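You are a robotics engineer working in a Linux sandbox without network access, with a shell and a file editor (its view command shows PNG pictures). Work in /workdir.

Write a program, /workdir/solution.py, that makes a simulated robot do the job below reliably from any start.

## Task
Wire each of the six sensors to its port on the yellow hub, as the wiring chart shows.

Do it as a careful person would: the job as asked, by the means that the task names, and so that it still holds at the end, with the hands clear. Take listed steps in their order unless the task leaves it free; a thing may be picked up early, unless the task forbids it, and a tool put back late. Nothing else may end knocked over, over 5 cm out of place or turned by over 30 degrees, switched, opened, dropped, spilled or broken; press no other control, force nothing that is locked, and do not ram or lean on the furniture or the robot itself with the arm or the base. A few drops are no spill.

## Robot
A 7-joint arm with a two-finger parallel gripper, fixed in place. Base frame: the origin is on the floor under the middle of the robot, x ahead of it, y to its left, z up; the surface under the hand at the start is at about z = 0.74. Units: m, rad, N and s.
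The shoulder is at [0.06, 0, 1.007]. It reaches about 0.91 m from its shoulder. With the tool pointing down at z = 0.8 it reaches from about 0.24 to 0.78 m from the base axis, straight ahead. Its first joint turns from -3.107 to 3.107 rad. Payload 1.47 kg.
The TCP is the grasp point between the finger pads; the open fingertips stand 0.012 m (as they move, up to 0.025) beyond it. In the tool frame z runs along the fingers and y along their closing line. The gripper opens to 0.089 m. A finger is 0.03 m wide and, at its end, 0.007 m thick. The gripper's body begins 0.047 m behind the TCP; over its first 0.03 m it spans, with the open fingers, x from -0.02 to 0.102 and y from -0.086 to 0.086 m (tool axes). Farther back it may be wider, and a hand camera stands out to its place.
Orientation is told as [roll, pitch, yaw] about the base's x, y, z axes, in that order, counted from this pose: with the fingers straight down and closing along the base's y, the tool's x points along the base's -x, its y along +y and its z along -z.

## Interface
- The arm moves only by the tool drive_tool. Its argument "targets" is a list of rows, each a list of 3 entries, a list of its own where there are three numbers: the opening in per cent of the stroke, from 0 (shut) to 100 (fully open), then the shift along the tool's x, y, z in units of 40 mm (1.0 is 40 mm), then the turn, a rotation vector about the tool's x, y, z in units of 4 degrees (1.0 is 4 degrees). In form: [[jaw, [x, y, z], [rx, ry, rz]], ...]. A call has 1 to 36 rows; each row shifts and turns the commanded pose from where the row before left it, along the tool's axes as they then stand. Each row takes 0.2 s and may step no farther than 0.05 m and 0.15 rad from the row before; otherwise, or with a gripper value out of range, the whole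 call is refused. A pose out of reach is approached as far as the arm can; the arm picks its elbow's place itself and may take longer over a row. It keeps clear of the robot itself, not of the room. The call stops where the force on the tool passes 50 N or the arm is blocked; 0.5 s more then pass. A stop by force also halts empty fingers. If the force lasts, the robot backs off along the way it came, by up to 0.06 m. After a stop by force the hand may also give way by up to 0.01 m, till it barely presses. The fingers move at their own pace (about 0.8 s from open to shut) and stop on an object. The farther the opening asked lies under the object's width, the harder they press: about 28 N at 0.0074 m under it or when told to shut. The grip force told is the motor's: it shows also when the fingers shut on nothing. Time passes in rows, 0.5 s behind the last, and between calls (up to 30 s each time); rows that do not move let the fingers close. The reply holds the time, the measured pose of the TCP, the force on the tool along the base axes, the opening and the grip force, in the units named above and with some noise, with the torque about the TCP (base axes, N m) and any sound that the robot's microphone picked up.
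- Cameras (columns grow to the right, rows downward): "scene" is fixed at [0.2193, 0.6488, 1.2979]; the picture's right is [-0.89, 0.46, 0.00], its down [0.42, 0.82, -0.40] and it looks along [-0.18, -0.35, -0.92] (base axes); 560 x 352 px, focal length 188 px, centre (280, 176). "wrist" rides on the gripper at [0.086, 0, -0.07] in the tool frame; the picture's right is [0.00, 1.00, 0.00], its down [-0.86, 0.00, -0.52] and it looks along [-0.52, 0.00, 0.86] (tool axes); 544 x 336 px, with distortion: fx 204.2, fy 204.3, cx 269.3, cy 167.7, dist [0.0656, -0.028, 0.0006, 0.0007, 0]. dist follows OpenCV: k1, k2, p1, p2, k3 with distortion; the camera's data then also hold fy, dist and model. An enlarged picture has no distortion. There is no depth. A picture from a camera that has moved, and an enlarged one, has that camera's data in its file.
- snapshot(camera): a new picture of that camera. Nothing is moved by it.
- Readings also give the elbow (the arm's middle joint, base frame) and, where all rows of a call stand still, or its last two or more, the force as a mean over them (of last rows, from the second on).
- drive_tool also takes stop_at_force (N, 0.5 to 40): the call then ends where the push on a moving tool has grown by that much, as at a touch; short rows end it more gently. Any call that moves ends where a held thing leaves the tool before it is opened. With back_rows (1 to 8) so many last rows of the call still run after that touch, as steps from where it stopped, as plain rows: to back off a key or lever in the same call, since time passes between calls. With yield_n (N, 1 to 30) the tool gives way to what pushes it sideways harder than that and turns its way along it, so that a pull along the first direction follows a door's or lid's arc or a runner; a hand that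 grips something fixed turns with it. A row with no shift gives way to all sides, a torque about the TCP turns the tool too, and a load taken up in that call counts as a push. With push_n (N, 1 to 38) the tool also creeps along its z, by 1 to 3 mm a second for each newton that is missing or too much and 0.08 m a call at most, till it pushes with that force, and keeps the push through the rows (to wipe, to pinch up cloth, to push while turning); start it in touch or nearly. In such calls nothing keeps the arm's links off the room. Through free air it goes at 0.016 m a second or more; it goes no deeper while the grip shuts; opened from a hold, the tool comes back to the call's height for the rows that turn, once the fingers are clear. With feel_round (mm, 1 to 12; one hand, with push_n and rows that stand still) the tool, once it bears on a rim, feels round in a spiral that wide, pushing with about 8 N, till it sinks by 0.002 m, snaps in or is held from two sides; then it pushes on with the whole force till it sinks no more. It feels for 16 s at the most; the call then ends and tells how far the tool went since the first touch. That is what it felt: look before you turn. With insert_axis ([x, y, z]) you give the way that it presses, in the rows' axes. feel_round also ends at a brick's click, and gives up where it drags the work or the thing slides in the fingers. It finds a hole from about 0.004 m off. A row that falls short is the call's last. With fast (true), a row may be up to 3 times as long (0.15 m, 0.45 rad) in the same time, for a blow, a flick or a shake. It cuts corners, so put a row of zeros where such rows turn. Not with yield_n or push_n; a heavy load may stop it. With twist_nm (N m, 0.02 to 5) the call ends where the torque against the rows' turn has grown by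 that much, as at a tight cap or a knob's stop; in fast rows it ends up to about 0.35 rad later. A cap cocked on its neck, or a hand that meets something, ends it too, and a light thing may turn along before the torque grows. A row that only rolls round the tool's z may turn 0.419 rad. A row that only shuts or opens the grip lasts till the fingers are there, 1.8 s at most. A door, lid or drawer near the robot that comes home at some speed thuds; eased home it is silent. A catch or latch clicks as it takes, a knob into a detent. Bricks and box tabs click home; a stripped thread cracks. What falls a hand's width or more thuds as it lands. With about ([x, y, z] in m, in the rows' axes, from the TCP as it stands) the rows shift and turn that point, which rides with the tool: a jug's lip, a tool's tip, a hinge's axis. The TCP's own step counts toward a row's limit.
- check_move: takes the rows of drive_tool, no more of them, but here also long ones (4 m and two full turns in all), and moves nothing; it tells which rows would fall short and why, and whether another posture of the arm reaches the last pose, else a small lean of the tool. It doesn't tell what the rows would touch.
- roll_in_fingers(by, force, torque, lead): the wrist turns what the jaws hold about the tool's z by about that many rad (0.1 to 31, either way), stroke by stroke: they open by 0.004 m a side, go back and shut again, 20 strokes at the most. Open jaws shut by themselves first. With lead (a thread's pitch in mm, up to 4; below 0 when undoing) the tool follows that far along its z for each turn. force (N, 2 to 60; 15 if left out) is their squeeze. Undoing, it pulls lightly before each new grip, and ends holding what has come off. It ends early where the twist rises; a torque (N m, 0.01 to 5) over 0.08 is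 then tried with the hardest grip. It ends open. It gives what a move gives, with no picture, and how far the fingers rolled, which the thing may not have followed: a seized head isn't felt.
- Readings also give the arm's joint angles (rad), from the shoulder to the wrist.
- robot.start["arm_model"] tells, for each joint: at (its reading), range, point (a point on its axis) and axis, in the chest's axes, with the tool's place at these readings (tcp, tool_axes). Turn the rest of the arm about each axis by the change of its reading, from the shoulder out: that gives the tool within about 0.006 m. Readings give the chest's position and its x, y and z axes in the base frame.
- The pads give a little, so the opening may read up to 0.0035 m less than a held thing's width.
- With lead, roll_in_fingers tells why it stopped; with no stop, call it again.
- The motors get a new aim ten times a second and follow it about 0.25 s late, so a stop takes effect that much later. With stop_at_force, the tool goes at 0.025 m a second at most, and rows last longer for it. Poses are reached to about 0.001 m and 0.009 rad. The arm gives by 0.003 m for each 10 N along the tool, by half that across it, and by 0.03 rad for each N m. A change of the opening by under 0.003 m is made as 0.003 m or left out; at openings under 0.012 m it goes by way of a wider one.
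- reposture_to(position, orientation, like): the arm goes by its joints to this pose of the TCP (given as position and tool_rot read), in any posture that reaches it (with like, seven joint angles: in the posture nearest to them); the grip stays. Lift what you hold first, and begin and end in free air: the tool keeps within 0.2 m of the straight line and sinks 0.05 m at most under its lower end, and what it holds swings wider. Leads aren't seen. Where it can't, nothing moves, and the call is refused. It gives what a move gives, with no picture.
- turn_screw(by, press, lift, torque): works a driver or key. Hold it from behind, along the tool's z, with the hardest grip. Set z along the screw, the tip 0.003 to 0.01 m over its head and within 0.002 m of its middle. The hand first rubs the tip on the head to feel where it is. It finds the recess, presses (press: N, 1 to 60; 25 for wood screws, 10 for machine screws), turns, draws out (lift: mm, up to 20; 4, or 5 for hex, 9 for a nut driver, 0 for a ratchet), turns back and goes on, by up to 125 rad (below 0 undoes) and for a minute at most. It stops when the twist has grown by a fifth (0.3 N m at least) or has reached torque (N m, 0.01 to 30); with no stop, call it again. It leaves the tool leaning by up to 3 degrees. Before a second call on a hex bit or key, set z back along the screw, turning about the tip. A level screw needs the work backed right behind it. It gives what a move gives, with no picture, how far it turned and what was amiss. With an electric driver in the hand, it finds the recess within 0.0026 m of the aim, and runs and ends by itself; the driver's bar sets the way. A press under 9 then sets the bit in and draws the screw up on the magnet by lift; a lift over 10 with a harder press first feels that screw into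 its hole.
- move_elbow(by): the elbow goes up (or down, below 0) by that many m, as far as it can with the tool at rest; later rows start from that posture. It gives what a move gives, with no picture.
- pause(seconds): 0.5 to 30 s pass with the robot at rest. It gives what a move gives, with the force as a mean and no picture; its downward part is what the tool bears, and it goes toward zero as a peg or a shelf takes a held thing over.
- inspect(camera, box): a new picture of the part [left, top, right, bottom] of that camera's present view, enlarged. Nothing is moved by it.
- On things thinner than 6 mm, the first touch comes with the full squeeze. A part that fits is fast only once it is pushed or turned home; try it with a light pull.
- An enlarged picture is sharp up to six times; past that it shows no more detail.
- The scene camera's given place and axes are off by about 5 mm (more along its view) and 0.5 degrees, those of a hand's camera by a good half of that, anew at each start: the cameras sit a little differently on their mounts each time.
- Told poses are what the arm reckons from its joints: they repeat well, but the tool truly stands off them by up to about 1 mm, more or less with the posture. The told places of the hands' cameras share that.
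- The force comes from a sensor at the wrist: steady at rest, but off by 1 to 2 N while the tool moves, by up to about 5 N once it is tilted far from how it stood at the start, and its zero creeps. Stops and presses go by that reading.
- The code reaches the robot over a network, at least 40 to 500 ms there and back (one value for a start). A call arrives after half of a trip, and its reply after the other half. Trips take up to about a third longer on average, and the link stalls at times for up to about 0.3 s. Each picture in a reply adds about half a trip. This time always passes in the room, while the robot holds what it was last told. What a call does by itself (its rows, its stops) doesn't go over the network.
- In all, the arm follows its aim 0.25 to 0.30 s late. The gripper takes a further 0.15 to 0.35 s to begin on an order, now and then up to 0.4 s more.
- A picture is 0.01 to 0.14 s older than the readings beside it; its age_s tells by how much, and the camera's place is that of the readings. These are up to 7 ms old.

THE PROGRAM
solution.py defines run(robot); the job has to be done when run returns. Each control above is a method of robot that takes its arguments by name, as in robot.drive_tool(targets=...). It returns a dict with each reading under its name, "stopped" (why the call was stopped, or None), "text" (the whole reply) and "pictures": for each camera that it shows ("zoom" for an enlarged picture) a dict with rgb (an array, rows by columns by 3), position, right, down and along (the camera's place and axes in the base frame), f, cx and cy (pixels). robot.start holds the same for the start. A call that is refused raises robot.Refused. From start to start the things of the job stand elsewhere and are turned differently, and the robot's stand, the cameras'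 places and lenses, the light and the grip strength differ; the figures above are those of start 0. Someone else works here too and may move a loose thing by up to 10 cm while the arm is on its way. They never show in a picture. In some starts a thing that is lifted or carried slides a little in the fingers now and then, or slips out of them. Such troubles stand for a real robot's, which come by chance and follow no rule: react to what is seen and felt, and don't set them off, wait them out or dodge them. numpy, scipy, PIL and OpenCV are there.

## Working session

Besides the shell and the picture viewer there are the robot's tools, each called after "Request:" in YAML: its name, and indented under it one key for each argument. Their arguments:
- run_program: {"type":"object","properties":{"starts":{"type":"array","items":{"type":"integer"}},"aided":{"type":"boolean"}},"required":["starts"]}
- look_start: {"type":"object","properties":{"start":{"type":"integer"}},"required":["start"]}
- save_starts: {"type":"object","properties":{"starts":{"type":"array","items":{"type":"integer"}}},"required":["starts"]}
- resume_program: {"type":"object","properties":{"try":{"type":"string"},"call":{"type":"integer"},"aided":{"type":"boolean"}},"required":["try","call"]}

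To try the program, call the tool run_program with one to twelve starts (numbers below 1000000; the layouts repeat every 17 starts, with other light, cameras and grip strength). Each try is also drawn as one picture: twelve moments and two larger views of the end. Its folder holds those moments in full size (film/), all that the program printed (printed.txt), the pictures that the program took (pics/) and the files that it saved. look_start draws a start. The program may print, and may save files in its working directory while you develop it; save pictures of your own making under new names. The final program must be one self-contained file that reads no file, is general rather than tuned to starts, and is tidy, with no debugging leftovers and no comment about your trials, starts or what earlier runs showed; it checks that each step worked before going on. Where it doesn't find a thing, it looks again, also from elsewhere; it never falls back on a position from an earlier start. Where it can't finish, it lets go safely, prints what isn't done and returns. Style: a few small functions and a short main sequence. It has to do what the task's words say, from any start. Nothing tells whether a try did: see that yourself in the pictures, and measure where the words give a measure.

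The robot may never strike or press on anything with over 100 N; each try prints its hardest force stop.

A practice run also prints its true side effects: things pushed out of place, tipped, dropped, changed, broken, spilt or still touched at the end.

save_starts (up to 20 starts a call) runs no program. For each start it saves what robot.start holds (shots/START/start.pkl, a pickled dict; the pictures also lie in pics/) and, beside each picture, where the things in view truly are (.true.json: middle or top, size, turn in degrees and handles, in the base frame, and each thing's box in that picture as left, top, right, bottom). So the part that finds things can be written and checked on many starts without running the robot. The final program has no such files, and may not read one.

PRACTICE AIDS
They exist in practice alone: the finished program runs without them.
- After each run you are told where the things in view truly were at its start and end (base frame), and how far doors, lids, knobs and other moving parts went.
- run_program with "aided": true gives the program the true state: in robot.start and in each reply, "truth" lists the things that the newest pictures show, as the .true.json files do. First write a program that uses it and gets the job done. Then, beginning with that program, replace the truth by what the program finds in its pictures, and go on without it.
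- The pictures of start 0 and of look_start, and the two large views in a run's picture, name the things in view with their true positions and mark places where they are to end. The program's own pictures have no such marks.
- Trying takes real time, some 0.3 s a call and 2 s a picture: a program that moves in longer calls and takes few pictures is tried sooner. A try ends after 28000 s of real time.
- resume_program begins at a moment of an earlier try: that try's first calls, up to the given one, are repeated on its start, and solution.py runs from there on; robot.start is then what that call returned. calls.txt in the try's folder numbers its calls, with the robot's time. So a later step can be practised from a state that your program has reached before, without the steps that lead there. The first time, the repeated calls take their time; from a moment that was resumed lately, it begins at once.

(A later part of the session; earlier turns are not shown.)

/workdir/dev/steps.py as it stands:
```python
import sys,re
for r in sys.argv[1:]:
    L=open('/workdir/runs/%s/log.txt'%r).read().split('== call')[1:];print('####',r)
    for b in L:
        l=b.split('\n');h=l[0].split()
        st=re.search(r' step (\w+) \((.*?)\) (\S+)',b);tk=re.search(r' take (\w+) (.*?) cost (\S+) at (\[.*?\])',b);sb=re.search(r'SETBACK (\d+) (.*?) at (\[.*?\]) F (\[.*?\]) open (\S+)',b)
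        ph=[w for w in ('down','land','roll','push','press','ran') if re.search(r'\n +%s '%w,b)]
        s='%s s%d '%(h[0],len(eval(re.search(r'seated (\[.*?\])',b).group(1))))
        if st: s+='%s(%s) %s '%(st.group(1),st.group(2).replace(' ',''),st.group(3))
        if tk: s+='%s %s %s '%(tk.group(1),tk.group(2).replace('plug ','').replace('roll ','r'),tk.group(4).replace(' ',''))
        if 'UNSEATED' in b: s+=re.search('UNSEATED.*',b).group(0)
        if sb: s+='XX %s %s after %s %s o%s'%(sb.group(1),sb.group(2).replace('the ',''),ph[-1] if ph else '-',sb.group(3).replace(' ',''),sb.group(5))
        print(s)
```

Request:
run_program:
  starts: [39,40,41,42,43,44,45,46,47,48,49,50]

```text
start 39: the program ran to its end; ended at 4784 s after 2632 calls; force stops 0; side effects: none; picture: runs/036_start39/film.png
truly, at the start (base frame, m): yellow sensor lead middle [0.692, 0.275, 0.765]; orange sensor plug middle [0.759, 0.289, 0.746], turned 14.0 degrees; orange sensor plug middle [0.611, 0.284, 0.747], turned -168.0 degrees; white sensor lead middle [0.798, 0.102, 0.764]; orange sensor plug middle [0.755, 0.101, 0.747], turned 16.0 degrees; orange sensor plug middle [0.74, 0.038, 0.746], turned 104.0 degrees; black sensor lead middle [0.615, 0.02, 0.778]; orange sensor plug middle [0.639, -0.076, 0.762], turned 155.0 degrees; orange sensor plug middle [0.644, 0.183, 0.752], turned -125.0 degrees; green sensor lead middle [0.767, -0.1, 0.754]; orange sensor plug middle [0.682, -0.073, 0.765], turned -90.0 degrees; orange sensor plug middle [0.682, -0.127, 0.765], turned -90.0 degrees; red sensor lead middle [0.649, -0.138, 0.755]; orange sensor plug middle [0.642, -0.236, 0.757], turned 179.0 degrees; orange sensor plug middle [0.64, 0.007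, 0.749], turned 18.0 degrees; purple sensor lead middle [0.645, -0.329, 0.772]
truly, at the end (base frame, m): yellow sensor lead middle [0.561, 0.055, 0.79]; orange sensor plug middle [0.593, -0.067, 0.798], turned 79.0 degrees; orange sensor plug middle [0.594, 0.162, 0.798], turned 114.0 degrees; white sensor lead middle [0.564, -0.15, 0.816]; orange sensor plug middle [0.593, -0.033, 0.798], turned 101.0 degrees; orange sensor plug middle [0.594, -0.262, 0.798], turned 64.0 degrees; black sensor lead middle [0.544, -0.208, 0.799]; orange sensor plug middle [0.593, -0.142, 0.798], turned 94.0 degrees; orange sensor plug middle [0.594, -0.205, 0.798], turned 91.0 degrees; green sensor lead middle [0.528, 0.111, 0.779]; orange sensor plug middle [0.595, 0.048, 0.798], turned 41.0 degrees; orange sensor plug middle [0.594, 0.103, 0.798], turned 106.0 degrees; red sensor lead middle [0.562, 0.102, 0.802]; orange sensor plug middle [0.594, 0.222, 0.798], turned 119.0 degrees; orange sensor plug middle [0.593, 0.006, 0.798], turned 87.0 degrees; purple sensor lead middle [0.54, -0.209, 0.805]
All six sensors are wired.
seated 12 steps 34 t 4784 real 7027

start 40: the program ran to its end; ended at 4881 s after 3260 calls; force stops 0; side effects: none; picture: runs/036_start40/film.png
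truly, at the start (base frame, m): yellow sensor lead middle [0.632, -0.183, 0.766]; orange sensor plug middle [0.663, -0.15, 0.748], turned 31.0 degrees; orange sensor plug middle [0.619, -0.079, 0.746], turned -135.0 degrees; white sensor lead middle [0.632, -0.307, 0.766]; orange sensor plug middle [0.717, -0.213, 0.747], turned 32.0 degrees; orange sensor plug middle [0.533, -0.306, 0.748], turned 136.0 degrees; black sensor lead middle [0.502, -0.322, 0.803]; orange sensor plug middle [0.583, -0.251, 0.749], turned -30.0 degrees; orange sensor plug middle [0.449, -0.391, 0.749], turned 132.0 degrees; green sensor lead middle [0.379, -0.49, 0.772]; orange sensor plug middle [0.458, -0.528, 0.747], turned 129.0 degrees; orange sensor plug middle [0.401, -0.579, 0.747], turned -60.0 degrees; red sensor lead middle [0.246, -0.67, 0.766]; orange sensor plug middle [0.221, -0.72, 0.746], turned -113.0 degrees; orange sensor plug middle [0.268, -0.577, 0.75], turned -58.0 degrees; purple sensor lead middle [0.3, -0.557, 0.772]
truly, at the end (base frame, m): yellow sensor lead middle [0.398, -0.279, 0.792]; orange sensor plug middle [0.372, -0.396, 0.798], turned 34.0 degrees; orange sensor plug middle [0.535, -0.234, 0.798], turned 67.0 degrees; white sensor lead middle [0.461, -0.216, 0.812]; orange sensor plug middle [0.424, -0.344, 0.798], turned 35.0 degrees; orange sensor plug middle [0.577, -0.193, 0.798], turned 73.0 degrees; black sensor lead middle [0.349, -0.453, 0.798]; orange sensor plug middle [0.255, -0.431, 0.771], turned -22.0 degrees; orange sensor plug middle [0.445, -0.48, 0.75], turned -41.0 degrees; green sensor lead middle [0.276, -0.404, 0.804]; orange sensor plug middle [0.397, -0.372, 0.798], turned 56.0 degrees; orange sensor plug middle [0.235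, -0.535, 0.798], turned 18.0 degrees; red sensor lead middle [0.439, -0.297, 0.819]; orange sensor plug middle [0.495, -0.273, 0.798], turned 31.0 degrees; orange sensor plug middle [0.455, -0.317, 0.799], turned -4.0 degrees; purple sensor lead middle [0.253, -0.466, 0.801]
seated 10 steps 49 t 4880 real 7009

start 41: the program ran to its end; ended at 4452 s after 2840 calls; force stops 0; side effects: none; picture: runs/036_start41/film.png
truly, at the start (base frame, m): yellow sensor lead middle [0.722, 0.165, 0.748]; orange sensor plug middle [0.675, 0.311, 0.747], turned 95.0 degrees; orange sensor plug middle [0.657, 0.047, 0.761], turned -74.0 degrees; white sensor lead middle [0.688, 0.283, 0.782]; orange sensor plug middle [0.643, 0.26, 0.749], turned 180.0 degrees; orange sensor plug middle [0.627, 0.342, 0.746], turned 11.0 degrees; black sensor lead middle [0.653, 0.03, 0.778]; orange sensor plug middle [0.65, -0.069, 0.752], turned -93.0 degrees; orange sensor plug middle [0.647, 0.013, 0.748], turned 8.0 degrees; green sensor lead middle [0.823, -0.051, 0.759]; orange sensor plug middle [0.757, -0.049, 0.747], turned 9.0 degrees; orange sensor plug middle [0.747, -0.104, 0.746], turned 57.0 degrees; red sensor lead middle [0.671, -0.265, 0.765]; orange sensor plug middle [0.644, -0.179, 0.75], turned 176.0 degrees; orange sensor plug middle [0.611, -0.345, 0.748], turned -82.0 degrees; purple sensor lead middle [0.696, -0.324, 0.755]
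truly, at the end (base frame, m): yellow sensor lead middle [0.513, 0.119, 0.78]; orange sensor plug middle [0.594, 0.091, 0.798], turned 99.0 degrees; orange sensor plug middle [0.593, 0.154, 0.798], turned 92.0 degrees; white sensor lead middle [0.578, 0.108, 0.801]; orange sensor plug middle [0.594, 0.212, 0.798], turned 116.0 degrees; orange sensor plug middle [0.594, -0.015, 0.799], turned 56.0 degrees; black sensor lead middle [0.511, -0.188, 0.824]; orange sensor plug middle [0.515, -0.237, 0.758], turned 92.0 degrees; orange sensor plug middle [0.595, -0.099, 0.799], turned 137.0 degrees; green sensor lead middle [0.539, -0.181, 0.819]; orange sensor plug middle [0.596, -0.061, 0.799], turned 140.0 degrees; orange sensor plug middle [0.594, -0.273, 0.798], turned 66.0 degrees; red sensor lead middle [0.573, -0.081, 0.798]; orange sensor plug middle [0.594, -0.212, 0.798], turned 62.0 degrees; orange sensor plug middle [0.593, 0.019, 0.798], turned 80.0 degrees; purple sensor lead middle [0.531, 0.158, 0.778]
seated 11 steps 44 t 4452 real 7089

start 42: the program ran to its end; ended at 4603 s after 2839 calls; force stops 2, the hardest at 50 N; side effects: none; picture: runs/036_start42/film.png
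truly, at the start (base frame, m): yellow sensor lead middle [0.596, 0.361, 0.747]; orange sensor plug middle [0.6, 0.501, 0.747], turned -171.0 degrees; orange sensor plug middle [0.6, 0.217, 0.749], turned 177.0 degrees; white sensor lead middle [0.677, 0.227, 0.755]; orange sensor plug middle [0.595, 0.104, 0.759], turned -132.0 degrees; orange sensor plug middle [0.723, 0.353, 0.746], turned 0.0 degrees; black sensor lead middle [0.759, 0.158, 0.753]; orange sensor plug middle [0.706, 0.202, 0.747], turned -165.0 degrees; orange sensor plug middle [0.699, 0.116, 0.749], turned -114.0 degrees; green sensor lead middle [0.718, 0.071, 0.761]; orange sensor plug middle [0.706, 0.154, 0.746], turned 4.0 degrees; orange sensor plug middle [0.67, -0.032, 0.747], turned -164.0 degrees; red sensor lead middle [0.638, -0.084, 0.762]; orange sensor plug middle [0.632, 0.026, 0.765], turned -90.0 degrees; orange sensor plug middle [0.598, -0.188, 0.748], turned -40.0 degrees; purple sensor lead middle [0.65, -0.134, 0.762]
truly, at the end (base frame, m): yellow sensor lead middle [0.49, 0.253, 0.788]; orange sensor plug middle [0.544, 0.131, 0.798], turned 89.0 degrees; orange sensor plug middle [0.544, 0.363, 0.798], turned 106.0 degrees; white sensor lead middle [0.531, 0.029, 0.796]; orange sensor plug middle [0.544, 0.165, 0.799], turned 119.0 degrees; orange sensor plug middle [0.544, -0.063, 0.798], turned 66.0 degrees; black sensor lead middle [0.777, 0.027, 0.751]; orange sensor plug middle [0.73, 0.039, 0.748], turned -140.0 degrees; orange sensor plug middle [0.719, -0.021, 0.749], turned -117.0 degrees; green sensor lead middle [0.531, 0.306, 0.811]; orange sensor plug middle [0.544, 0.302, 0.798], turned 118.0 degrees; orange sensor plug middle [0.545, 0.247, 0.799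], turned 50.0 degrees; red sensor lead middle [0.508, 0.313, 0.801]; orange sensor plug middle [0.545, 0.422, 0.798], turned 117.0 degrees; orange sensor plug middle [0.544, 0.205, 0.798], turned 85.0 degrees; purple sensor lead middle [0.503, -0.028, 0.809]
seated 10 steps 41 t 4603 real 7087

start 43: the program ran to its end; ended at 2801 s after 2062 calls; force stops 3, the hardest at 50 N; side effects: none; picture: runs/036_start43/film.png
truly, at the start (base frame, m): yellow sensor lead middle [0.643, 0.398, 0.75]; orange sensor plug middle [0.582, 0.377, 0.756], turned 4.0 degrees; orange sensor plug middle [0.569, 0.423, 0.746], turned -15.0 degrees; white sensor lead middle [0.753, 0.13, 0.752]; orange sensor plug middle [0.715, 0.183, 0.747], turned -83.0 degrees; orange sensor plug middle [0.698, 0.122, 0.749], turned -136.0 degrees; black sensor lead middle [0.661, 0.045, 0.759]; orange sensor plug middle [0.632, 0.127, 0.765], turned -90.0 degrees; orange sensor plug middle [0.594, -0.007, 0.749], turned 6.0 degrees; green sensor lead middle [0.63, 0.033, 0.762]; orange sensor plug middle [0.581, 0.163, 0.764], turned 161.0 degrees; orange sensor plug middle [0.59, -0.086, 0.763], turned -69.0 degrees; red sensor lead middle [0.681, -0.191, 0.774]; orange sensor plug middle [0.593, -0.141, 0.751], turned 179.0 degrees; orange sensor plug middle [0.675, -0.251, 0.748], turned 150.0 degrees; purple sensor lead middle [0.679, -0.234, 0.752]
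truly, at the end (base frame, m): yellow sensor lead middle [0.483, 0.15, 0.776]; orange sensor plug middle [0.544, 0.035, 0.798], turned 58.0 degrees; orange sensor plug middle [0.544, 0.262, 0.798], turned 116.0 degrees; white sensor lead middle [0.501, 0.213, 0.794]; orange sensor plug middle [0.545, 0.147, 0.798], turned 45.0 degrees; orange sensor plug middle [0.543, 0.204, 0.798], turned 93.0 degrees; black sensor lead middle [0.49, -0.059, 0.785]; orange sensor plug middle [0.544, 0.065, 0.798], turned 119.0 degrees; orange sensor plug middle [0.543, -0.162, 0.798], turned 65.0 degrees; green sensor lead middle [0.525, 0.202, 0.813]; orange sensor plug middle [0.544, 0.321, 0.798], turned 117.0 degrees; orange sensor plug middle [0.543, 0.107, 0.798], turned 79.0 degrees; red sensor lead middle [0.489, -0.081, 0.822]; orange sensor plug middle [0.543, -0.105, 0.798], turned 89.0 degrees; orange sensor plug middle [0.544, -0.045, 0.798], turned 112.0 degrees; purple sensor lead middle [0.48, -0.106, 0.785]
All six sensors are wired.
seated 12 steps 23 t 2801 real 4046

start 44: the program ran to its end; ended at 3813 s after 2356 calls; force stops 0; side effects: none; picture: runs/036_start44/film.png
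truly, at the start (base frame, m): yellow sensor lead middle [0.631, -0.293, 0.756]; orange sensor plug middle [0.734, -0.227, 0.747], turned 14.0 degrees; orange sensor plug middle [0.587, -0.255, 0.749], turned 141.0 degrees; white sensor lead middle [0.649, -0.298, 0.757]; orange sensor plug middle [0.632, -0.216, 0.761], turned -14.0 degrees; orange sensor plug middle [0.569, -0.324, 0.765], turned -136.0 degrees; black sensor lead middle [0.623, -0.235, 0.762]; orange sensor plug middle [0.517, -0.323, 0.75], turned -51.0 degrees; orange sensor plug middle [0.715, -0.157, 0.746], turned 6.0 degrees; green sensor lead middle [0.477, -0.365, 0.804]; orange sensor plug middle [0.409, -0.444, 0.751], turned 152.0 degrees; orange sensor plug middle [0.481, -0.356, 0.755], turned -165.0 degrees; red sensor lead middle [0.399, -0.516, 0.764]; orange sensor plug middle [0.318, -0.515, 0.748], turned 98.0 degrees; orange sensor plug middle [0.358, -0.537, 0.765], turned -135.0 degrees; purple sensor lead middle [0.245, -0.745, 0.747]
truly, at the end (base frame, m): yellow sensor lead middle [0.247, -0.432, 0.787]; orange sensor plug middle [0.378, -0.392, 0.798], turned 83.0 degrees; orange sensor plug middle [0.228, -0.542, 0.798], turned 17.0 degrees; white sensor lead middle [0.505, -0.184, 0.807]; orange sensor plug middle [0.612, -0.157, 0.798], turned 71.0 degrees; orange sensor plug middle [0.462, -0.308, 0.798], turned 11.0 degrees; black sensor lead middle [0.273, -0.421, 0.799]; orange sensor plug middle [0.352, -0.418, 0.798], turned 82.0 degrees; orange sensor plug middle [0.31, -0.458, 0.798], turned 45.0 degrees; green sensor lead middle [0.495, -0.188, 0.817]; orange sensor plug middle [0.529, -0.239, 0.798], turned 47.0 degrees; orange sensor plug middle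 [0.49, -0.281, 0.798], turned -9.0 degrees; red sensor lead middle [0.448, -0.243, 0.787]; orange sensor plug middle [0.57, -0.199, 0.798], turned 71.0 degrees; orange sensor plug middle [0.409, -0.36, 0.798], turned 8.0 degrees; purple sensor lead middle [0.314, -0.37, 0.782]
All six sensors are wired.
seated 12 steps 30 t 3813 real 5451

start 45: the program ran to its end; ended at 4721 s after 2516 calls; force stops 0; side effects: none; picture: runs/036_start45/film.png
truly, at the start (base frame, m): yellow sensor lead middle [0.667, 0.388, 0.745]; orange sensor plug middle [0.567, 0.415, 0.748], turned 99.0 degrees; orange sensor plug middle [0.61, 0.368, 0.749], turned -78.0 degrees; white sensor lead middle [0.667, 0.226, 0.75]; orange sensor plug middle [0.59, 0.21, 0.764], turned -61.0 degrees; orange sensor plug middle [0.641, 0.31, 0.747], turned 93.0 degrees; black sensor lead middle [0.568, 0.057, 0.79]; orange sensor plug middle [0.599, 0.168, 0.749], turned -6.0 degrees; orange sensor plug middle [0.593, -0.089, 0.749], turned 161.0 degrees; green sensor lead middle [0.764, -0.088, 0.757]; orange sensor plug middle [0.708, -0.048, 0.747], turned -170.0 degrees; orange sensor plug middle [0.707, -0.13, 0.749], turned -97.0 degrees; red sensor lead middle [0.617, -0.048, 0.77]; orange sensor plug middle [0.595, 0.096, 0.757], turned 47.0 degrees; orange sensor plug middle [0.596, -0.161, 0.759], turned -113.0 degrees; purple sensor lead middle [0.658, -0.314, 0.751]
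truly, at the end (base frame, m): yellow sensor lead middle [0.503, 0.172, 0.801]; orange sensor plug middle [0.544, 0.272, 0.798], turned 116.0 degrees; orange sensor plug middle [0.543, 0.056, 0.798], turned 83.0 degrees; white sensor lead middle [0.484, -0.163, 0.814]; orange sensor plug middle [0.543, -0.057, 0.798], turned 100.0 degrees; orange sensor plug middle [0.544, -0.272, 0.798], turned 64.0 degrees; black sensor lead middle [0.495, 0.158, 0.806]; orange sensor plug middle [0.543, 0.092, 0.798], turned 92.0 degrees; orange sensor plug middle [0.544, 0.155, 0.798], turned 87.0 degrees; green sensor lead middle [0.576, -0.187, 0.845]; orange sensor plug middle [0.55, -0.099, 0.799], turned 176.0 degrees; orange sensor plug middle [0.547, -0.161, 0.799], turned 142.0 degrees; red sensor lead middle [0.488, -0.096, 0.813]; orange sensor plug middle [0.544, -0.212, 0.798], turned 61.0 degrees; orange sensor plug middle [0.543, 0.017, 0.798], turned 97.0 degrees; purple sensor lead middle [0.489, 0.095, 0.797]
All six sensors are wired.
seated 12 steps 33 t 4721 real 6171

start 46: the program ran to its end; ended at 4312 s after 2937 calls; force stops 2, the hardest at 71 N; side effects: none; picture: runs/036_start46/film.png
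truly, at the start (base frame, m): yellow sensor lead middle [0.71, -0.216, 0.758]; orange sensor plug middle [0.756, -0.094, 0.747], turned -134.0 degrees; orange sensor plug middle [0.582, -0.275, 0.76], turned -51.0 degrees; white sensor lead middle [0.741, -0.164, 0.752]; orange sensor plug middle [0.785, -0.066, 0.747], turned 116.0 degrees; orange sensor plug middle [0.641, -0.254, 0.765], turned -134.0 degrees; black sensor lead middle [0.572, -0.322, 0.773]; orange sensor plug middle [0.61, -0.397, 0.748], turned -42.0 degrees; orange sensor plug middle [0.536, -0.301, 0.749], turned -24.0 degrees; green sensor lead middle [0.431, -0.423, 0.775]; orange sensor plug middle [0.341, -0.5, 0.758], turned 98.0 degrees; orange sensor plug middle [0.501, -0.335, 0.754], turned -161.0 degrees; red sensor lead middle [0.482, -0.502, 0.746]; orange sensor plug middle [0.475, -0.508, 0.747], turned 133.0 degrees; orange sensor plug middle [0.437, -0.548, 0.746], turned 144.0 degrees; purple sensor lead middle [0.417, -0.484, 0.766]
truly, at the end (base frame, m): yellow sensor lead middle [0.433, -0.327, 0.804]; orange sensor plug middle [0.341, -0.428, 0.798], turned 13.0 degrees; orange sensor plug middle [0.506, -0.264, 0.798], turned 22.0 degrees; white sensor lead middle [0.566, -0.113, 0.777]; orange sensor plug middle [0.683, -0.086, 0.798], turned 69.0 degrees; orange sensor plug middle [0.533, -0.237, 0.798], turned 6.0 degrees; black sensor lead middle [0.541, -0.174, 0.789]; orange sensor plug middle [0.481, -0.289, 0.798], turned 4.0 degrees; orange sensor plug middle [0.641, -0.128, 0.798], turned 61.0 degrees; green sensor lead middle [0.368, -0.338, 0.813]; orange sensor plug middle [0.422, -0.349, 0.798], turned 97.0 degrees; orange sensor plug middle [0.386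, -0.386, 0.798], turned -8.0 degrees; red sensor lead middle [0.357, -0.368, 0.806]; orange sensor plug middle [0.449, -0.322, 0.798], turned 90.0 degrees; orange sensor plug middle [0.297, -0.471, 0.798], turned 30.0 degrees; purple sensor lead middle [0.527, -0.167, 0.795]
All six sensors are wired.
seated 12 steps 41 t 4312 real 6799

start 47: the program ran to its end; ended at 2960 s after 1990 calls; force stops 0; side effects: none; picture: runs/036_start47/film.png
truly, at the start (base frame, m): yellow sensor lead middle [0.551, -0.224, 0.794]; orange sensor plug middle [0.557, -0.288, 0.75], turned 142.0 degrees; orange sensor plug middle [0.598, -0.247, 0.75], turned 22.0 degrees; white sensor lead middle [0.672, -0.385, 0.756]; orange sensor plug middle [0.731, -0.305, 0.747], turned 58.0 degrees; orange sensor plug middle [0.748, -0.376, 0.747], turned -157.0 degrees; black sensor lead middle [0.473, -0.409, 0.766]; orange sensor plug middle [0.465, -0.427, 0.765], turned -135.0 degrees; orange sensor plug middle [0.524, -0.321, 0.748], turned -41.0 degrees; green sensor lead middle [0.199, -0.574, 0.783]; orange sensor plug middle [0.34, -0.5, 0.749], turned -30.0 degrees; orange sensor plug middle [0.124, -0.647, 0.764], turned 114.0 degrees; red sensor lead middle [0.358, -0.719, 0.754]; orange sensor plug middle [0.36, -0.644, 0.747], turned 128.0 degrees; orange sensor plug middle [0.294, -0.696, 0.749], turned -167.0 degrees; purple sensor lead middle [0.217, -0.668, 0.777]
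truly, at the end (base frame, m): yellow sensor lead middle [0.415, -0.257, 0.788]; orange sensor plug middle [0.458, -0.31, 0.798], turned 46.0 degrees; orange sensor plug middle [0.418, -0.352, 0.798], turned 10.0 degrees; white sensor lead middle [0.181, -0.509, 0.783]; orange sensor plug middle [0.157, -0.613, 0.798], turned 20.0 degrees; orange sensor plug middle [0.308, -0.462, 0.798], turned 84.0 degrees; black sensor lead middle [0.455, -0.267, 0.794]; orange sensor plug middle [0.392, -0.378, 0.798], turned 2.0 degrees; orange sensor plug middle [0.542, -0.228, 0.798], turned 71.0 degrees; green sensor lead middle [0.256, -0.439, 0.777]; orange sensor plug middle [0.199, -0.57, 0.798], turned 20.0 degrees; orange sensor plug middle [0.361, -0.407, 0.798], turned 53.0 degrees; red sensor lead middle [0.373, -0.301, 0.79]; orange sensor plug middle [0.339, -0.43, 0.798], turned 14.0 degrees; orange sensor plug middle [0.499, -0.269, 0.798], turned 67.0 degrees; purple sensor lead middle [0.214, -0.452, 0.814]
All six sensors are wired.
seated 12 steps 26 t 2960 real 4631

start 48: the program ran to its end; ended at 4599 s after 2879 calls; force stops 0; side effects: none; picture: runs/036_start48/film.png
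truly, at the start (base frame, m): yellow sensor lead middle [0.67, 0.188, 0.792]; orange sensor plug middle [0.698, 0.129, 0.749], turned 3.0 degrees; orange sensor plug middle [0.68, 0.276, 0.747], turned -101.0 degrees; white sensor lead middle [0.704, 0.221, 0.775]; orange sensor plug middle [0.779, 0.283, 0.746], turned 113.0 degrees; orange sensor plug middle [0.69, 0.069, 0.748], turned 145.0 degrees; black sensor lead middle [0.784, -0.063, 0.75]; orange sensor plug middle [0.731, 0.027, 0.765], turned -89.0 degrees; orange sensor plug middle [0.776, -0.153, 0.746], turned -167.0 degrees; green sensor lead middle [0.762, -0.055, 0.763]; orange sensor plug middle [0.698, 0.002, 0.753], turned 115.0 degrees; orange sensor plug middle [0.731, -0.127, 0.765], turned -90.0 degrees; red sensor lead middle [0.762, -0.14, 0.763]; orange sensor plug middle [0.706, -0.18, 0.753], turned 0.0 degrees; purple sensor lead middle [0.674, -0.439, 0.756]; orange sensor plug middle [0.709, -0.383, 0.747], turned 76.0 degrees
truly, at the end (base frame, m): yellow sensor lead middle [0.631, 0.13, 0.811]; orange sensor plug middle [0.643, 0.105, 0.798], turned 89.0 degrees; orange sensor plug middle [0.646, 0.047, 0.799], turned 44.0 degrees; white sensor lead middle [0.61, 0.069, 0.806]; orange sensor plug middle [0.644, -0.066, 0.799], turned 65.0 degrees; orange sensor plug middle [0.644, 0.166, 0.799], turned 94.0 degrees; orange sensor plug middle [0.645, -0.11, 0.799], turned 131.0 degrees; orange sensor plug middle [0.644, -0.322, 0.798], turned 63.0 degrees; green sensor lead middle [0.583, 0.093, 0.818]; orange sensor plug middle [0.646, 0.221, 0.799], turned 132.0 degrees; orange sensor plug middle [0.644, 0.003, 0.798], turned 109.0 degrees; red sensor lead middle [0.792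, -0.131, 0.772]; orange sensor plug middle [0.777, -0.006, 0.746], turned -36.0 degrees; purple sensor lead middle [0.592, -0.144, 0.782]; orange sensor plug middle [0.643, -0.032, 0.798], turned 95.0 degrees; label feeder middle [0.631, 0.52, 0.777], turned -90.0 degrees
seated 10 steps 44 t 4598 real 7108

start 49: the program ran to its end; ended at 4976 s after 3286 calls; force stops 0; side effects: none; picture: runs/036_start49/film.png
truly, at the start (base frame, m): yellow sensor lead middle [0.64, -0.38, 0.764]; orange sensor plug middle [0.675, -0.392, 0.746], turned -118.0 degrees; orange sensor plug middle [0.667, -0.283, 0.746], turned -57.0 degrees; white sensor lead middle [0.575, -0.402, 0.757]; orange sensor plug middle [0.606, -0.316, 0.748], turned 145.0 degrees; orange sensor plug middle [0.468, -0.383, 0.752], turned -122.0 degrees; black sensor lead middle [0.421, -0.369, 0.806]; orange sensor plug middle [0.399, -0.436, 0.748], turned 107.0 degrees; orange sensor plug middle [0.439, -0.405, 0.749], turned -48.0 degrees; green sensor lead middle [0.323, -0.585, 0.777]; orange sensor plug middle [0.341, -0.5, 0.749], turned -41.0 degrees; orange sensor plug middle [0.283, -0.705, 0.746], turned 111.0 degrees; red sensor lead middle [0.241, -0.707, 0.768]; orange sensor plug middle [0.285, -0.566, 0.753], turned -153.0 degrees; orange sensor plug middle [0.135, -0.778, 0.747], turned 162.0 degrees; purple sensor lead middle [0.136, -0.698, 0.776]
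truly, at the end (base frame, m): yellow sensor lead middle [0.377, -0.32, 0.78]; orange sensor plug middle [0.351, -0.418, 0.798], turned 70.0 degrees; orange sensor plug middle [0.506, -0.263, 0.798], turned 74.0 degrees; white sensor lead middle [0.256, -0.525, 0.797]; orange sensor plug middle [0.326, -0.444, 0.798], turned 68.0 degrees; orange sensor plug middle [0.164, -0.605, 0.798], turned 21.0 degrees; black sensor lead middle [0.374, -0.367, 0.8]; orange sensor plug middle [0.307, -0.465, 0.798], turned -14.0 degrees; orange sensor plug middle [0.464, -0.305, 0.798], turned 72.0 degrees; green sensor lead middle [0.433, -0.335, 0.802]; orange sensor plug middle [0.423, -0.345, 0.798], turned 46.0 degrees; orange sensor plug middle [0.384, -0.387, 0.798], turned -4.0 degrees; red sensor lead middle [0.147, -0.536, 0.785]; orange sensor plug middle [0.122, -0.647, 0.798], turned 15.0 degrees; orange sensor plug middle [0.273, -0.495, 0.798], turned 56.0 degrees; purple sensor lead middle [0.16, -0.549, 0.803]
All six sensors are wired.
seated 12 steps 45 t 4976 real 7141

start 50: the program ran to its end; ended at 2835 s after 1756 calls; force stops 0; side effects: none; picture: runs/036_start50/film.png
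truly, at the start (base frame, m): yellow sensor lead middle [0.669, 0.335, 0.756]; orange sensor plug middle [0.593, 0.274, 0.749], turned 15.0 degrees; orange sensor plug middle [0.702, 0.427, 0.746], turned -19.0 degrees; white sensor lead middle [0.611, 0.216, 0.766]; orange sensor plug middle [0.618, 0.123, 0.765], turned 95.0 degrees; orange sensor plug middle [0.631, 0.223, 0.765], turned -91.0 degrees; black sensor lead middle [0.616, 0.275, 0.761]; orange sensor plug middle [0.596, 0.157, 0.749], turned 9.0 degrees; orange sensor plug middle [0.594, 0.407, 0.747], turned -179.0 degrees; green sensor lead middle [0.749, 0.072, 0.747]; orange sensor plug middle [0.69, 0.041, 0.747], turned 107.0 degrees; orange sensor plug middle [0.709, -0.005, 0.747], turned 178.0 degrees; red sensor lead middle [0.624, -0.159, 0.767]; orange sensor plug middle [0.597, -0.192, 0.749], turned 6.0 degrees; orange sensor plug middle [0.599, -0.099, 0.758], turned 161.0 degrees; purple sensor lead middle [0.621, -0.158, 0.755]
truly, at the end (base frame, m): yellow sensor lead middle [0.517, -0.044, 0.797]; orange sensor plug middle [0.543, -0.055, 0.798], turned 89.0 degrees; orange sensor plug middle [0.545, 0.003, 0.798], turned 130.0 degrees; white sensor lead middle [0.486, -0.04, 0.783]; orange sensor plug middle [0.545, -0.171, 0.798], turned 49.0 degrees; orange sensor plug middle [0.543, 0.044, 0.798], turned 97.0 degrees; black sensor lead middle [0.508, 0.286, 0.806]; orange sensor plug middle [0.543, 0.255, 0.798], turned 90.0 degrees; orange sensor plug middle [0.544, 0.197, 0.798], turned 50.0 degrees; green sensor lead middle [0.494, 0.18, 0.782]; orange sensor plug middle [0.544, 0.312, 0.798], turned 115.0 degrees; orange sensor plug middle [0.543, 0.082, 0.798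], turned 84.0 degrees; red sensor lead middle [0.477, -0.002, 0.787]; orange sensor plug middle [0.544, -0.112, 0.798], turned 63.0 degrees; orange sensor plug middle [0.544, 0.115, 0.798], turned 117.0 degrees; purple sensor lead middle [0.482, 0.288, 0.81]
All six sensors are wired.
seated 12 steps 23 t 2835 real 4010
```

```bash
cd /workdir; python3 dev/steps.py 036_start40 036_start41 036_start42 036_start48 | sed 's/ after / a\//' ; grep -h -B6 -A2 "stopped in row.*force on the tool.*\[ *-\?[0-9.]* \+-\?[0-9.]* \+-\?[3-9][0-9]\." runs/036_start46/log.txt | cut -c1-220 | head -40; grep -n "passed\|limit" runs/036_start46/moves.txt | cut -c1-250 | head
```

```text
#### 036_start40
48 s0 plug_in(3,7) -1.6 yellow w8 r1.53 [35,344,26] 
115 s1 plug_in(3,7) 0.3 yellow w14 r0.00 [0,-18,85] 
194 s1 bring_over(7,3) 2.4 yellow cord 52 [-212,18,25] 
245 s1 plug_in(7,3) 0.3 yellow w8 r-1.03 [-163,131,31] 
331 s2 plug_in(2,10) -0.8 green w8 r-1.65 [132,-33,25] 
396 s3 plug_in(10,2) 2.0 green w8 r1.56 [-110,-109,25] 
485 s4 plug_in(1,6) 1.7 white w8 r1.62 [118,337,25] 
547 s5 plug_in(6,1) 0.4 white w8 r1.54 [-131,195,28] 
635 s6 plug_in(4,11) 3.7 purple w8 r1.62 [27,-318,29] XX 645 plug is not well in hand a/land [40,-82,151] o7.5
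710 s6 plug_in(4,11) -0.9 purple w8 r1.49 [143,-50,32] 
771 s7 straighten(11,4) 1.6 purple w14 r1.63 [-107,-276,27] 
818 s7 straighten(11,4) 1.8 purple w14 r-2.55 [-193,-278,39] 
863 s7 bring_over(11,4) 4.5 purple cord 54 [-152,-262,25] 
907 s7 bring_over(11,4) 3.0 purple cord 54 [-114,-36,37] 
948 s7 plug_in(11,4) 1.0 purple w8 r1.79 [-211,-243,34] 
1037 s8 lay_plug() 7.0 red w8 r1.52 [133,-360,27] 
1110 s8 plug_in(0,8) 5.2 red w8 r1.49 [123,-93,31] 
1168 s9 straighten(8,0) 3.3 red w8 r-1.59 [-129,168,28] XX 1173 fingers met something a/- [-129,166,36] o22.4
1238 s9 straighten(8,0) 4.7 red w8 r-1.54 [-133,173,26] XX 1242 plug is on another lead a/- [-140,167,85] o22.1
1306 s9 plug_in(0,8) 4.5 red w14 r0.00 [0,92,85] 
1356 s9 straighten(8,0) 2.9 red w8 r-1.46 [-131,141,31] 
1402 s9 straighten(8,0) 1.8 red w14 r2.54 [-162,306,37] 
1443 s9 plug_in(8,0) 1.6 red w8 r1.38 [-169,299,40] 
1564 s10 lay_out() 7.6 black cord 56 [42,46,58] 
1636 s10 plug_in(5,9) 5.4 black w8 r-1.51 [161,187,36] XX 1647 cord caught a/roll [52,-75,69] o8.1
1713 s10 lay_out() 9.3 black cord 56 [-79,-153,95] 
1785 s10 lay_plug() 7.2 black w14 r1.57 [158,49,28] XX 1786 hand was stopped on its way a/- [204,34,171] o26.0
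1848 s10 lay_plug() 7.6 black w14 r1.69 [113,-182,28] XX 1853 fingers met something a/- [114,-183,36] o25.5
1916 s10 plug_in(5,9) 7.9 black w8 r1.57 [136,25,25] XX 1921 fingers met something a/- [137,25,38] o31.7
1985 s10 lay_out() 8.0 black cord 12 [119,-141,44] 
2057 s10 lay_plug() 7.4 black w14 r1.84 [172,203,31] XX 2066 thing slipped out a/down [100,-32,470] o0.0
2127 s10 plug_in(5,9) 7.1 black w14 r0.25 [196,70,36] XX 2168 plug did not find socket a/press [11,-89,102] o14.0
2233 s10 None() inf XX 2233 nothing is seen that can be taken a/- [134,370,190] o88.4
2295 s10 lay_out() 13.6 black cord 60 [102,158,155] XX 2302 fingers did not close on thing a/- [88,158,164] o0.0
2363 s10 lay_out() 13.2 black cord 60 [107,-49,171] XX 2369 fingers did not close on thing a/- [102,-46,172] o0.0
2431 s10 lay_out() 13.5 black cord 44 [104,51,157] XX 2437 fingers did not close on thing a/- [98,51,159] o0.0
2498 s10 plug_in(5,9) 8.1 black w8 r-1.63 [0,1,122] XX 2502 plug is not where it was a/- [-7,13,180] o22.1
2564 s10 None() inf XX 2564 nothing is seen that can be taken a/- [133,343,188] o88.9
2627 s10 lay_out() 13.7 black cord 38 [103,25,156] XX 2631 cord is not where it was a/- [102,26,215] o15.6
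2692 s10 lay_out() 13.8 black cord 54 [96,-1,159] XX 2696 cord is not where it was a/- [79,0,217] o15.6
2757 s10 lay_out() 13.9 black cord 54 [101,128,151] XX 2763 fingers did not close on thing a/- [89,128,155] o0.0
2824 s10 None() inf XX 2824 nothing is seen that can be taken a/- [131,-369,190] o88.9
2885 s10 None() inf XX 2885 nothing is seen that can be taken a/- [-48,-305,189] o88.9
2947 s10 None() inf XX 2947 nothing is seen that can be taken a/- [131,345,190] o88.9
3009 s10 None() inf XX 3009 nothing is seen that can be taken a/- [133,-369,190] o88.9
3072 s10 None() inf XX 3072 nothing is seen that can be taken a/- [-214,-334,198] o88.9
3133 s10 lay_out() 14.5 black cord 56 [107,94,163] XX 3137 cord is not where it was a/- [106,95,224] o16.4
3198 s10 None() inf XX 3198 nothing is seen that can be taken a/- [133,370,190] o88.9
3260 s10 
#### 036_start41
49 s0 plug_in(3,7) 1.4 green w8 r1.51 [171,-32,25] XX 50 hand was stopped on its way a/- [172,-76,195] o21.6
113 s0 plug_in(3,7) 1.5 white w8 r1.64 [40,359,25] 
176 s1 straighten(7,3) 1.5 white w14 r1.57 [-101,54,24] 
225 s1 plug_in(7,3) 0.6 white w8 r-1.59 [-175,201,29] 
312 s2 plug_in(2,10) 2.6 green w8 r1.52 [171,-32,26] XX 313 hand was stopped on its way a/- [175,-92,170] o22.5
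373 s2 plug_in(2,10) 1.3 red w8 r1.77 [0,-331,31] 
460 s3 plug_in(10,2) 1.0 red w8 r-1.17 [-111,-148,32] 
551 s4 plug_in(1,6) 1.8 purple w8 r1.56 [62,-379,26] 
610 s5 straighten(6,1) 2.2 purple w8 r1.62 [-211,186,26] 
658 s5 plug_in(6,1) 0.8 purple w8 r1.25 [-156,328,28] XX 693 cord caught a/press [-32,274,99] o8.0
757 s5 plug_in(1,6) 4.8 purple w14 r0.00 [0,56,85] 
832 s5 plug_in(6,1) 0.9 purple w8 r1.47 [-177,246,33] 
921 s6 lay_plug() 3.4 green w14 r1.63 [153,-113,27] 
993 s6 plug_in(4,11) 2.4 green w8 r0.64 [224,-59,38] XX 1036 plug did not click in a/press [-1,-56,176] o0.0
1096 s6 plug_in(4,11) 5.3 green w8 r-0.18 [-113,-159,49] 
1150 s7 plug_in(4,11) 0.3 green w8 r0.00 [-24,-57,89] 
1203 s7 bring_over(11,4) 4.9 green cord 50 [-129,-164,51] 
1245 s7 straighten(11,4) 4.0 green w8 r-1.66 [-127,-154,24] 
1293 s7 straighten(11,4) 3.4 green w8 r-1.74 [-159,-177,26] 
1341 s7 straighten(11,4) 3.8 green w8 r-1.52 [-125,-273,26] 
1389 s7 plug_in(11,4) 0.3 green w8 r-1.45 [-178,-264,24] 
1479 s8 lay_out() 9.7 yellow cord 12 [113,81,29] 
1549 s8 plug_in(0,8) 7.5 yellow w8 r-1.80 [114,219,24] 
1605 s9 plug_in(8,0) 1.5 yellow w8 r1.35 [-150,288,40] XX 1618 plug did not turn a/roll [26,-112,98] o3.6
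1683 s9 plug_in(8,0) 1.0 yellow w8 r-1.77 [-131,241,24] 
1775 s10 lay_out() 8.0 black cord 18 [77,53,51] 
1845 s10 plug_in(5,9) 6.5 black w8 r1.69 [139,23,30] XX 1859 plug did not turn a/roll [26,-155,108] o0.0
1922 s10 lay_out() 5.2 black cord 58 [-16,-330,54] 
1992 s10 plug_in(5,9) 7.0 black w8 r1.57 [171,-197,33] XX 2009 plug did not turn a/roll [27,-183,112] o0.0
2072 s10 lay_plug() 4.5 black w8 r0.96 [-69,-337,35] 
2149 s10 lay_plug() 7.4 black w8 r1.77 [133,47,26] 
2221 s10 pull_aside() 1.0 red cord 28 [-12,-102,96] XX 2225 cord is not where it was a/- [2,-114,153] o15.5
2286 s10 plug_in(5,9) 6.2 black w8 r1.63 [140,105,25] 
2342 s11 bring_over(9,5) 4.7 black cord 24 [-98,-108,32] 
2382 s11 bring_over(9,5) 3.8 black cord 32 [-108,-143,94] 
2420 s11 bring_over(9,5) 4.3 black cord 44 [-106,-166,57] 
2460 s11 straighten(9,5) 2.5 black w8 r0.34 [-173,-221,50] XX 2466 fingers did not close on thing a/- [-173,-222,48] o3.2
2530 s11 straighten(9,5) 2.8 black w14 r0.19 [-191,-202,25] 
2574 s11 plug_in(9,5) 0.8 black w8 r1.62 [-124,-311,27] XX 2590 plug did not turn a/roll [28,-157,109] o0.0
2654 s11 bring_over(9,5) 3.8 black cord 40 [-43,-214,87] 
2693 s11 bring_over(9,5) 4.3 black cord 40 [-115,-207,105] 
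2731 s11 bring_over(9,5) 5.3 black cord 50 [-32,-120,106] XX 2738 cord caught a/down [-33,-119,110] o3.2
2802 s11 bring_over(9,5) 5.3 black cord 32 [-100,-204,132] 
2840 s11 
#### 036_start42
50 s0 plug_in(3,7) 2.7 yellow w8 r1.60 [56,367,30] 
117 s1 plug_in(7,3) 0.8 yellow w8 r1.60 [-191,223,29] 
204 s2 plug_in(2,10) 3.2 white w8 r0.15 [57,-62,50] 
262 s3 straighten(10,2) 1.9 white w14 r1.60 [-116,-216,27] 
313 s3 plug_in(10,2) 0.9 white w8 r1.58 [-164,-261,28] XX 322 cord caught a/down [-150,-232,139] o8.0
390 s3 straighten(10,2) 1.8 white w14 r1.67 [-162,-272,27] 
445 s3 plug_in(10,2) 1.8 white w8 r1.66 [-165,-249,25] 
533 s4 plug_in(1,6) 3.8 red w8 r1.53 [26,-341,28] 
594 s5 bring_over(6,1) 2.5 red cord 52 [-87,226,78] 
634 s5 straighten(6,1) 4.2 red w8 r1.11 [-170,215,49] XX 640 fingers did not close on thing a/- [-170,215,50] o0.0
704 s5 plug_in(1,6) 4.5 red w14 r0.00 [0,56,85] 
780 s5 plug_in(6,1) 0.3 red w8 r1.00 [-132,257,34] 
863 s6 plug_in(4,11) 0.0 purple w8 r1.53 [-210,224,31] 
931 s7 bring_over(11,4) 3.1 purple cord 40 [38,-17,71] 
974 s7 bring_over(11,4) 3.2 purple cord 40 [-75,-181,104] 
1016 s7 straighten(11,4) 2.7 purple w14 r0.25 [-123,-180,31] XX 1027 cord caught a/down [-121,-177,72] o14.1
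1095 s7 bring_over(11,4) 3.5 purple cord 42 [-88,-221,98] 
1137 s7 straighten(11,4) 3.1 purple w8 r-1.64 [-115,-227,38] 
1182 s7 straighten(11,4) 2.1 purple w14 r-1.65 [-160,-293,25] 
1232 s7 plug_in(11,4) 0.4 purple w8 r1.69 [-145,-328,24] 
1318 s8 plug_in(0,8) 5.1 green w8 r1.60 [129,-164,25] 
1375 s9 bring_over(8,0) 2.5 green cord 52 [-109,231,69] 
1413 s9 straighten(8,0) 1.6 green w14 r1.60 [-153,208,24] 
1451 s9 plug_in(8,0) 0.3 green w8 r1.64 [-169,318,25] 
1536 s10 plug_in(5,9) 5.1 black w8 r1.62 [168,70,26] XX 1587 plug did not click in a/press [-3,-92,170] o0.0
1648 s10 plug_in(5,9) 5.3 XX 1661 plug did not click in a/- [-3,-94,169] o0.0
1722 s10 plug_in(5,9) 6.7 XX 1735 plug did not click in a/- [-4,-93,169] o0.0
1796 s10 lay_plug() 8.7 black w14 r-0.00 [15,-89,84] 
1867 s10 plug_in(5,9) 5.9 black w8 r1.54 [151,6,29] XX 1919 plug did not click in a/press [-2,-92,173] o0.0
1979 s10 lay_out() 8.7 black cord 52 [-61,-125,86] 
2050 s10 lay_plug() 7.1 black w14 r-1.44 [205,-2,23] 
2124 s10 plug_in(5,9) 7.2 black w8 r-1.62 [135,37,31] UNSEATED {5}
2192 s10 plug_in(5,9) 6.5 black w8 r1.40 [-16,-105,75] XX 2246 plug did not click in a/press [-3,-92,171] o0.0
2307 s10 plug_in(5,9) 8.5 XX 2319 plug did not click in a/- [-2,-92,172] o0.0
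2381 s10 lay_plug() 9.1 black w8 r0.60 [-26,-100,85] 
2453 s10 lay_out() 7.7 black cord 12 [165,-66,31] 
2523 s10 plug_in(5,9) 5.7 black w8 r1.51 [129,33,31] 
2582 s11 plug_in(5,9) 0.9 black w8 r0.35 [-25,-102,86] XX 2632 plug did not click in a/press [-2,-92,170] o0.0
2694 s10 plug_in(5,9) 4.2 XX 2707 plug did not click in a/- [-3,-93,169] o0.0
2768 s10 lay_plug() 6.4 black w8 r-0.01 [-25,-99,90] 
2839 s10 
#### 036_start48
49 s0 plug_in(2,10) 0.1 purple w8 r1.79 [67,-343,31] 
114 s1 plug_in(10,2) 0.3 purple w8 r1.62 [-103,-79,26] 
203 s2 lay_plug() 2.4 yellow w14 r1.77 [20,334,25] 
277 s2 plug_in(3,7) 3.6 white w8 r1.52 [106,341,26] 
341 s3 bring_over(7,3) 2.6 white cord 46 [-5,82,86] 
388 s3 straighten(7,3) 1.5 white w14 r-1.53 [-198,142,24] 
439 s3 plug_in(7,3) 0.3 white w8 r-1.58 [-109,222,28] XX 458 plug has turned in fingers a/push [-22,206,114] o8.0
522 s3 bring_over(7,3) 4.7 white cord 52 [-99,186,83] 
569 s3 plug_in(7,3) 1.8 white w8 r-1.76 [-186,180,27] 
658 s4 lay_out() 4.4 yellow cord 54 [183,79,46] 
728 s4 plug_in(1,6) 3.7 green w8 r0.04 [98,-76,56] 
781 s5 bring_over(6,1) 3.2 green cord 56 [-93,218,69] 
822 s5 bring_over(6,1) 2.8 green cord 50 [-170,201,41] XX 827 fingers met something a/- [-169,202,58] o15.6
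888 s5 bring_over(6,1) 3.2 green cord 56 [-188,227,46] 
928 s5 straighten(6,1) 3.1 green w8 r-1.79 [-176,214,28] XX 933 fingers met something a/- [-174,214,37] o22.4
995 s5 plug_in(6,1) 3.9 green w8 r-1.78 [-179,213,24] XX 1009 plug did not turn a/roll [27,183,110] o3.6
1073 s5 straighten(6,1) 4.2 green w8 r-1.60 [-178,207,25] 
1117 s5 straighten(6,1) 3.7 green w8 r-1.48 [-141,278,29] XX 1128 cord caught a/down [-127,257,69] o8.0
1192 s5 straighten(6,1) 2.7 green w14 r-1.78 [-120,221,30] 
1237 s5 plug_in(6,1) 0.6 green w8 r-1.49 [-178,254,26] 
1334 s6 plug_in(4,11) 3.4 black w14 r-0.00 [75,77,51] 
1408 s7 plug_in(4,11) 0.3 black w8 r0.00 [-24,-57,89] 
1461 s7 straighten(11,4) 1.6 black w14 r-1.60 [-155,-182,25] 
1508 s7 plug_in(11,4) 0.8 black w8 r1.74 [-189,-281,25] 
1600 s8 lay_out() 8.0 yellow cord 54 [183,141,45] 
1669 s8 lay_plug() 7.0 yellow w14 r1.71 [117,79,24] XX 1670 hand was stopped on its way a/- [123,50,171] o26.0
1731 s8 lay_plug() 8.3 yellow w14 r1.73 [117,80,24] XX 1732 hand was stopped on its way a/- [123,49,170] o25.6
1791 s8 pull_aside() 0.5 white cord 32 [5,109,73] UNSEATED {1}
1858 s7 bring_over(1,6) 2.8 green cord 52 [-241,192,49] 
1905 s7 straighten(1,6) 1.5 green w14 r-1.61 [-210,155,25] 
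1954 s7 plug_in(1,6) 0.4 green w8 r-1.71 [-127,30,25] XX 1986 plug is not well in hand a/press [-26,55,82] o3.2
2049 s7 straighten(1,6) 2.3 green w8 r-1.03 [-109,115,34] 
2102 s7 plug_in(1,6) 0.6 green w8 r-1.56 [-95,9,30] 
2188 s8 plug_in(0,8) 5.5 yellow w8 r1.82 [142,64,31] 
2247 s9 straighten(8,0) 2.4 yellow w8 r1.29 [-111,7,28] 
2294 s9 plug_in(8,0) 1.1 yellow w8 r1.52 [-150,354,29] XX 2307 thing slipped out a/down [-145,341,68] o0.0
2370 s9 straighten(8,0) 1.8 yellow w14 r1.56 [-167,336,26] 
2412 s9 plug_in(8,0) 0.6 yellow w8 r1.57 [-124,362,26] 
2499 s10 lay_out() 10.7 red cord 48 [-49,253,74] 
2569 s10 lay_plug() 6.9 red w14 r1.68 [165,149,29] 
2642 s10 plug_in(5,9) 5.5 red w8 r-1.40 [123,-176,27] XX 2676 cord caught a/press [-30,-102,98] o8.0
2739 s10 lay_out() 4.9 red cord 52 [-70,-227,68] 
2808 s10 lay_plug() 7.4 red w8 r1.66 [132,43,26] 
2879 s10 
856:1747 drive 3 2644.5 [ 0.559 -0.215  0.844] [-0.14  0.4  -0.29  1.9   0.16  0.87  0.27] [-0.  0. -0.] heard: snap|stops so far: 1, the hardest at 50 N|stopped in row 3: the force on the tool passed its limit at 50 N (the readings are from after th
1102:2245 drive 1 3369.9 [ 0.17  -0.321  0.768] [-2.47 -0.05  1.24  2.81 -0.55  0.24  1.82] [1. 4. 5.] mean force: [-2.43, 11.27, 20.37]|stops so far: 2, the hardest at 71 N|stopped in row 1: the force on the tool passed its limit at 71 N (the readin
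```

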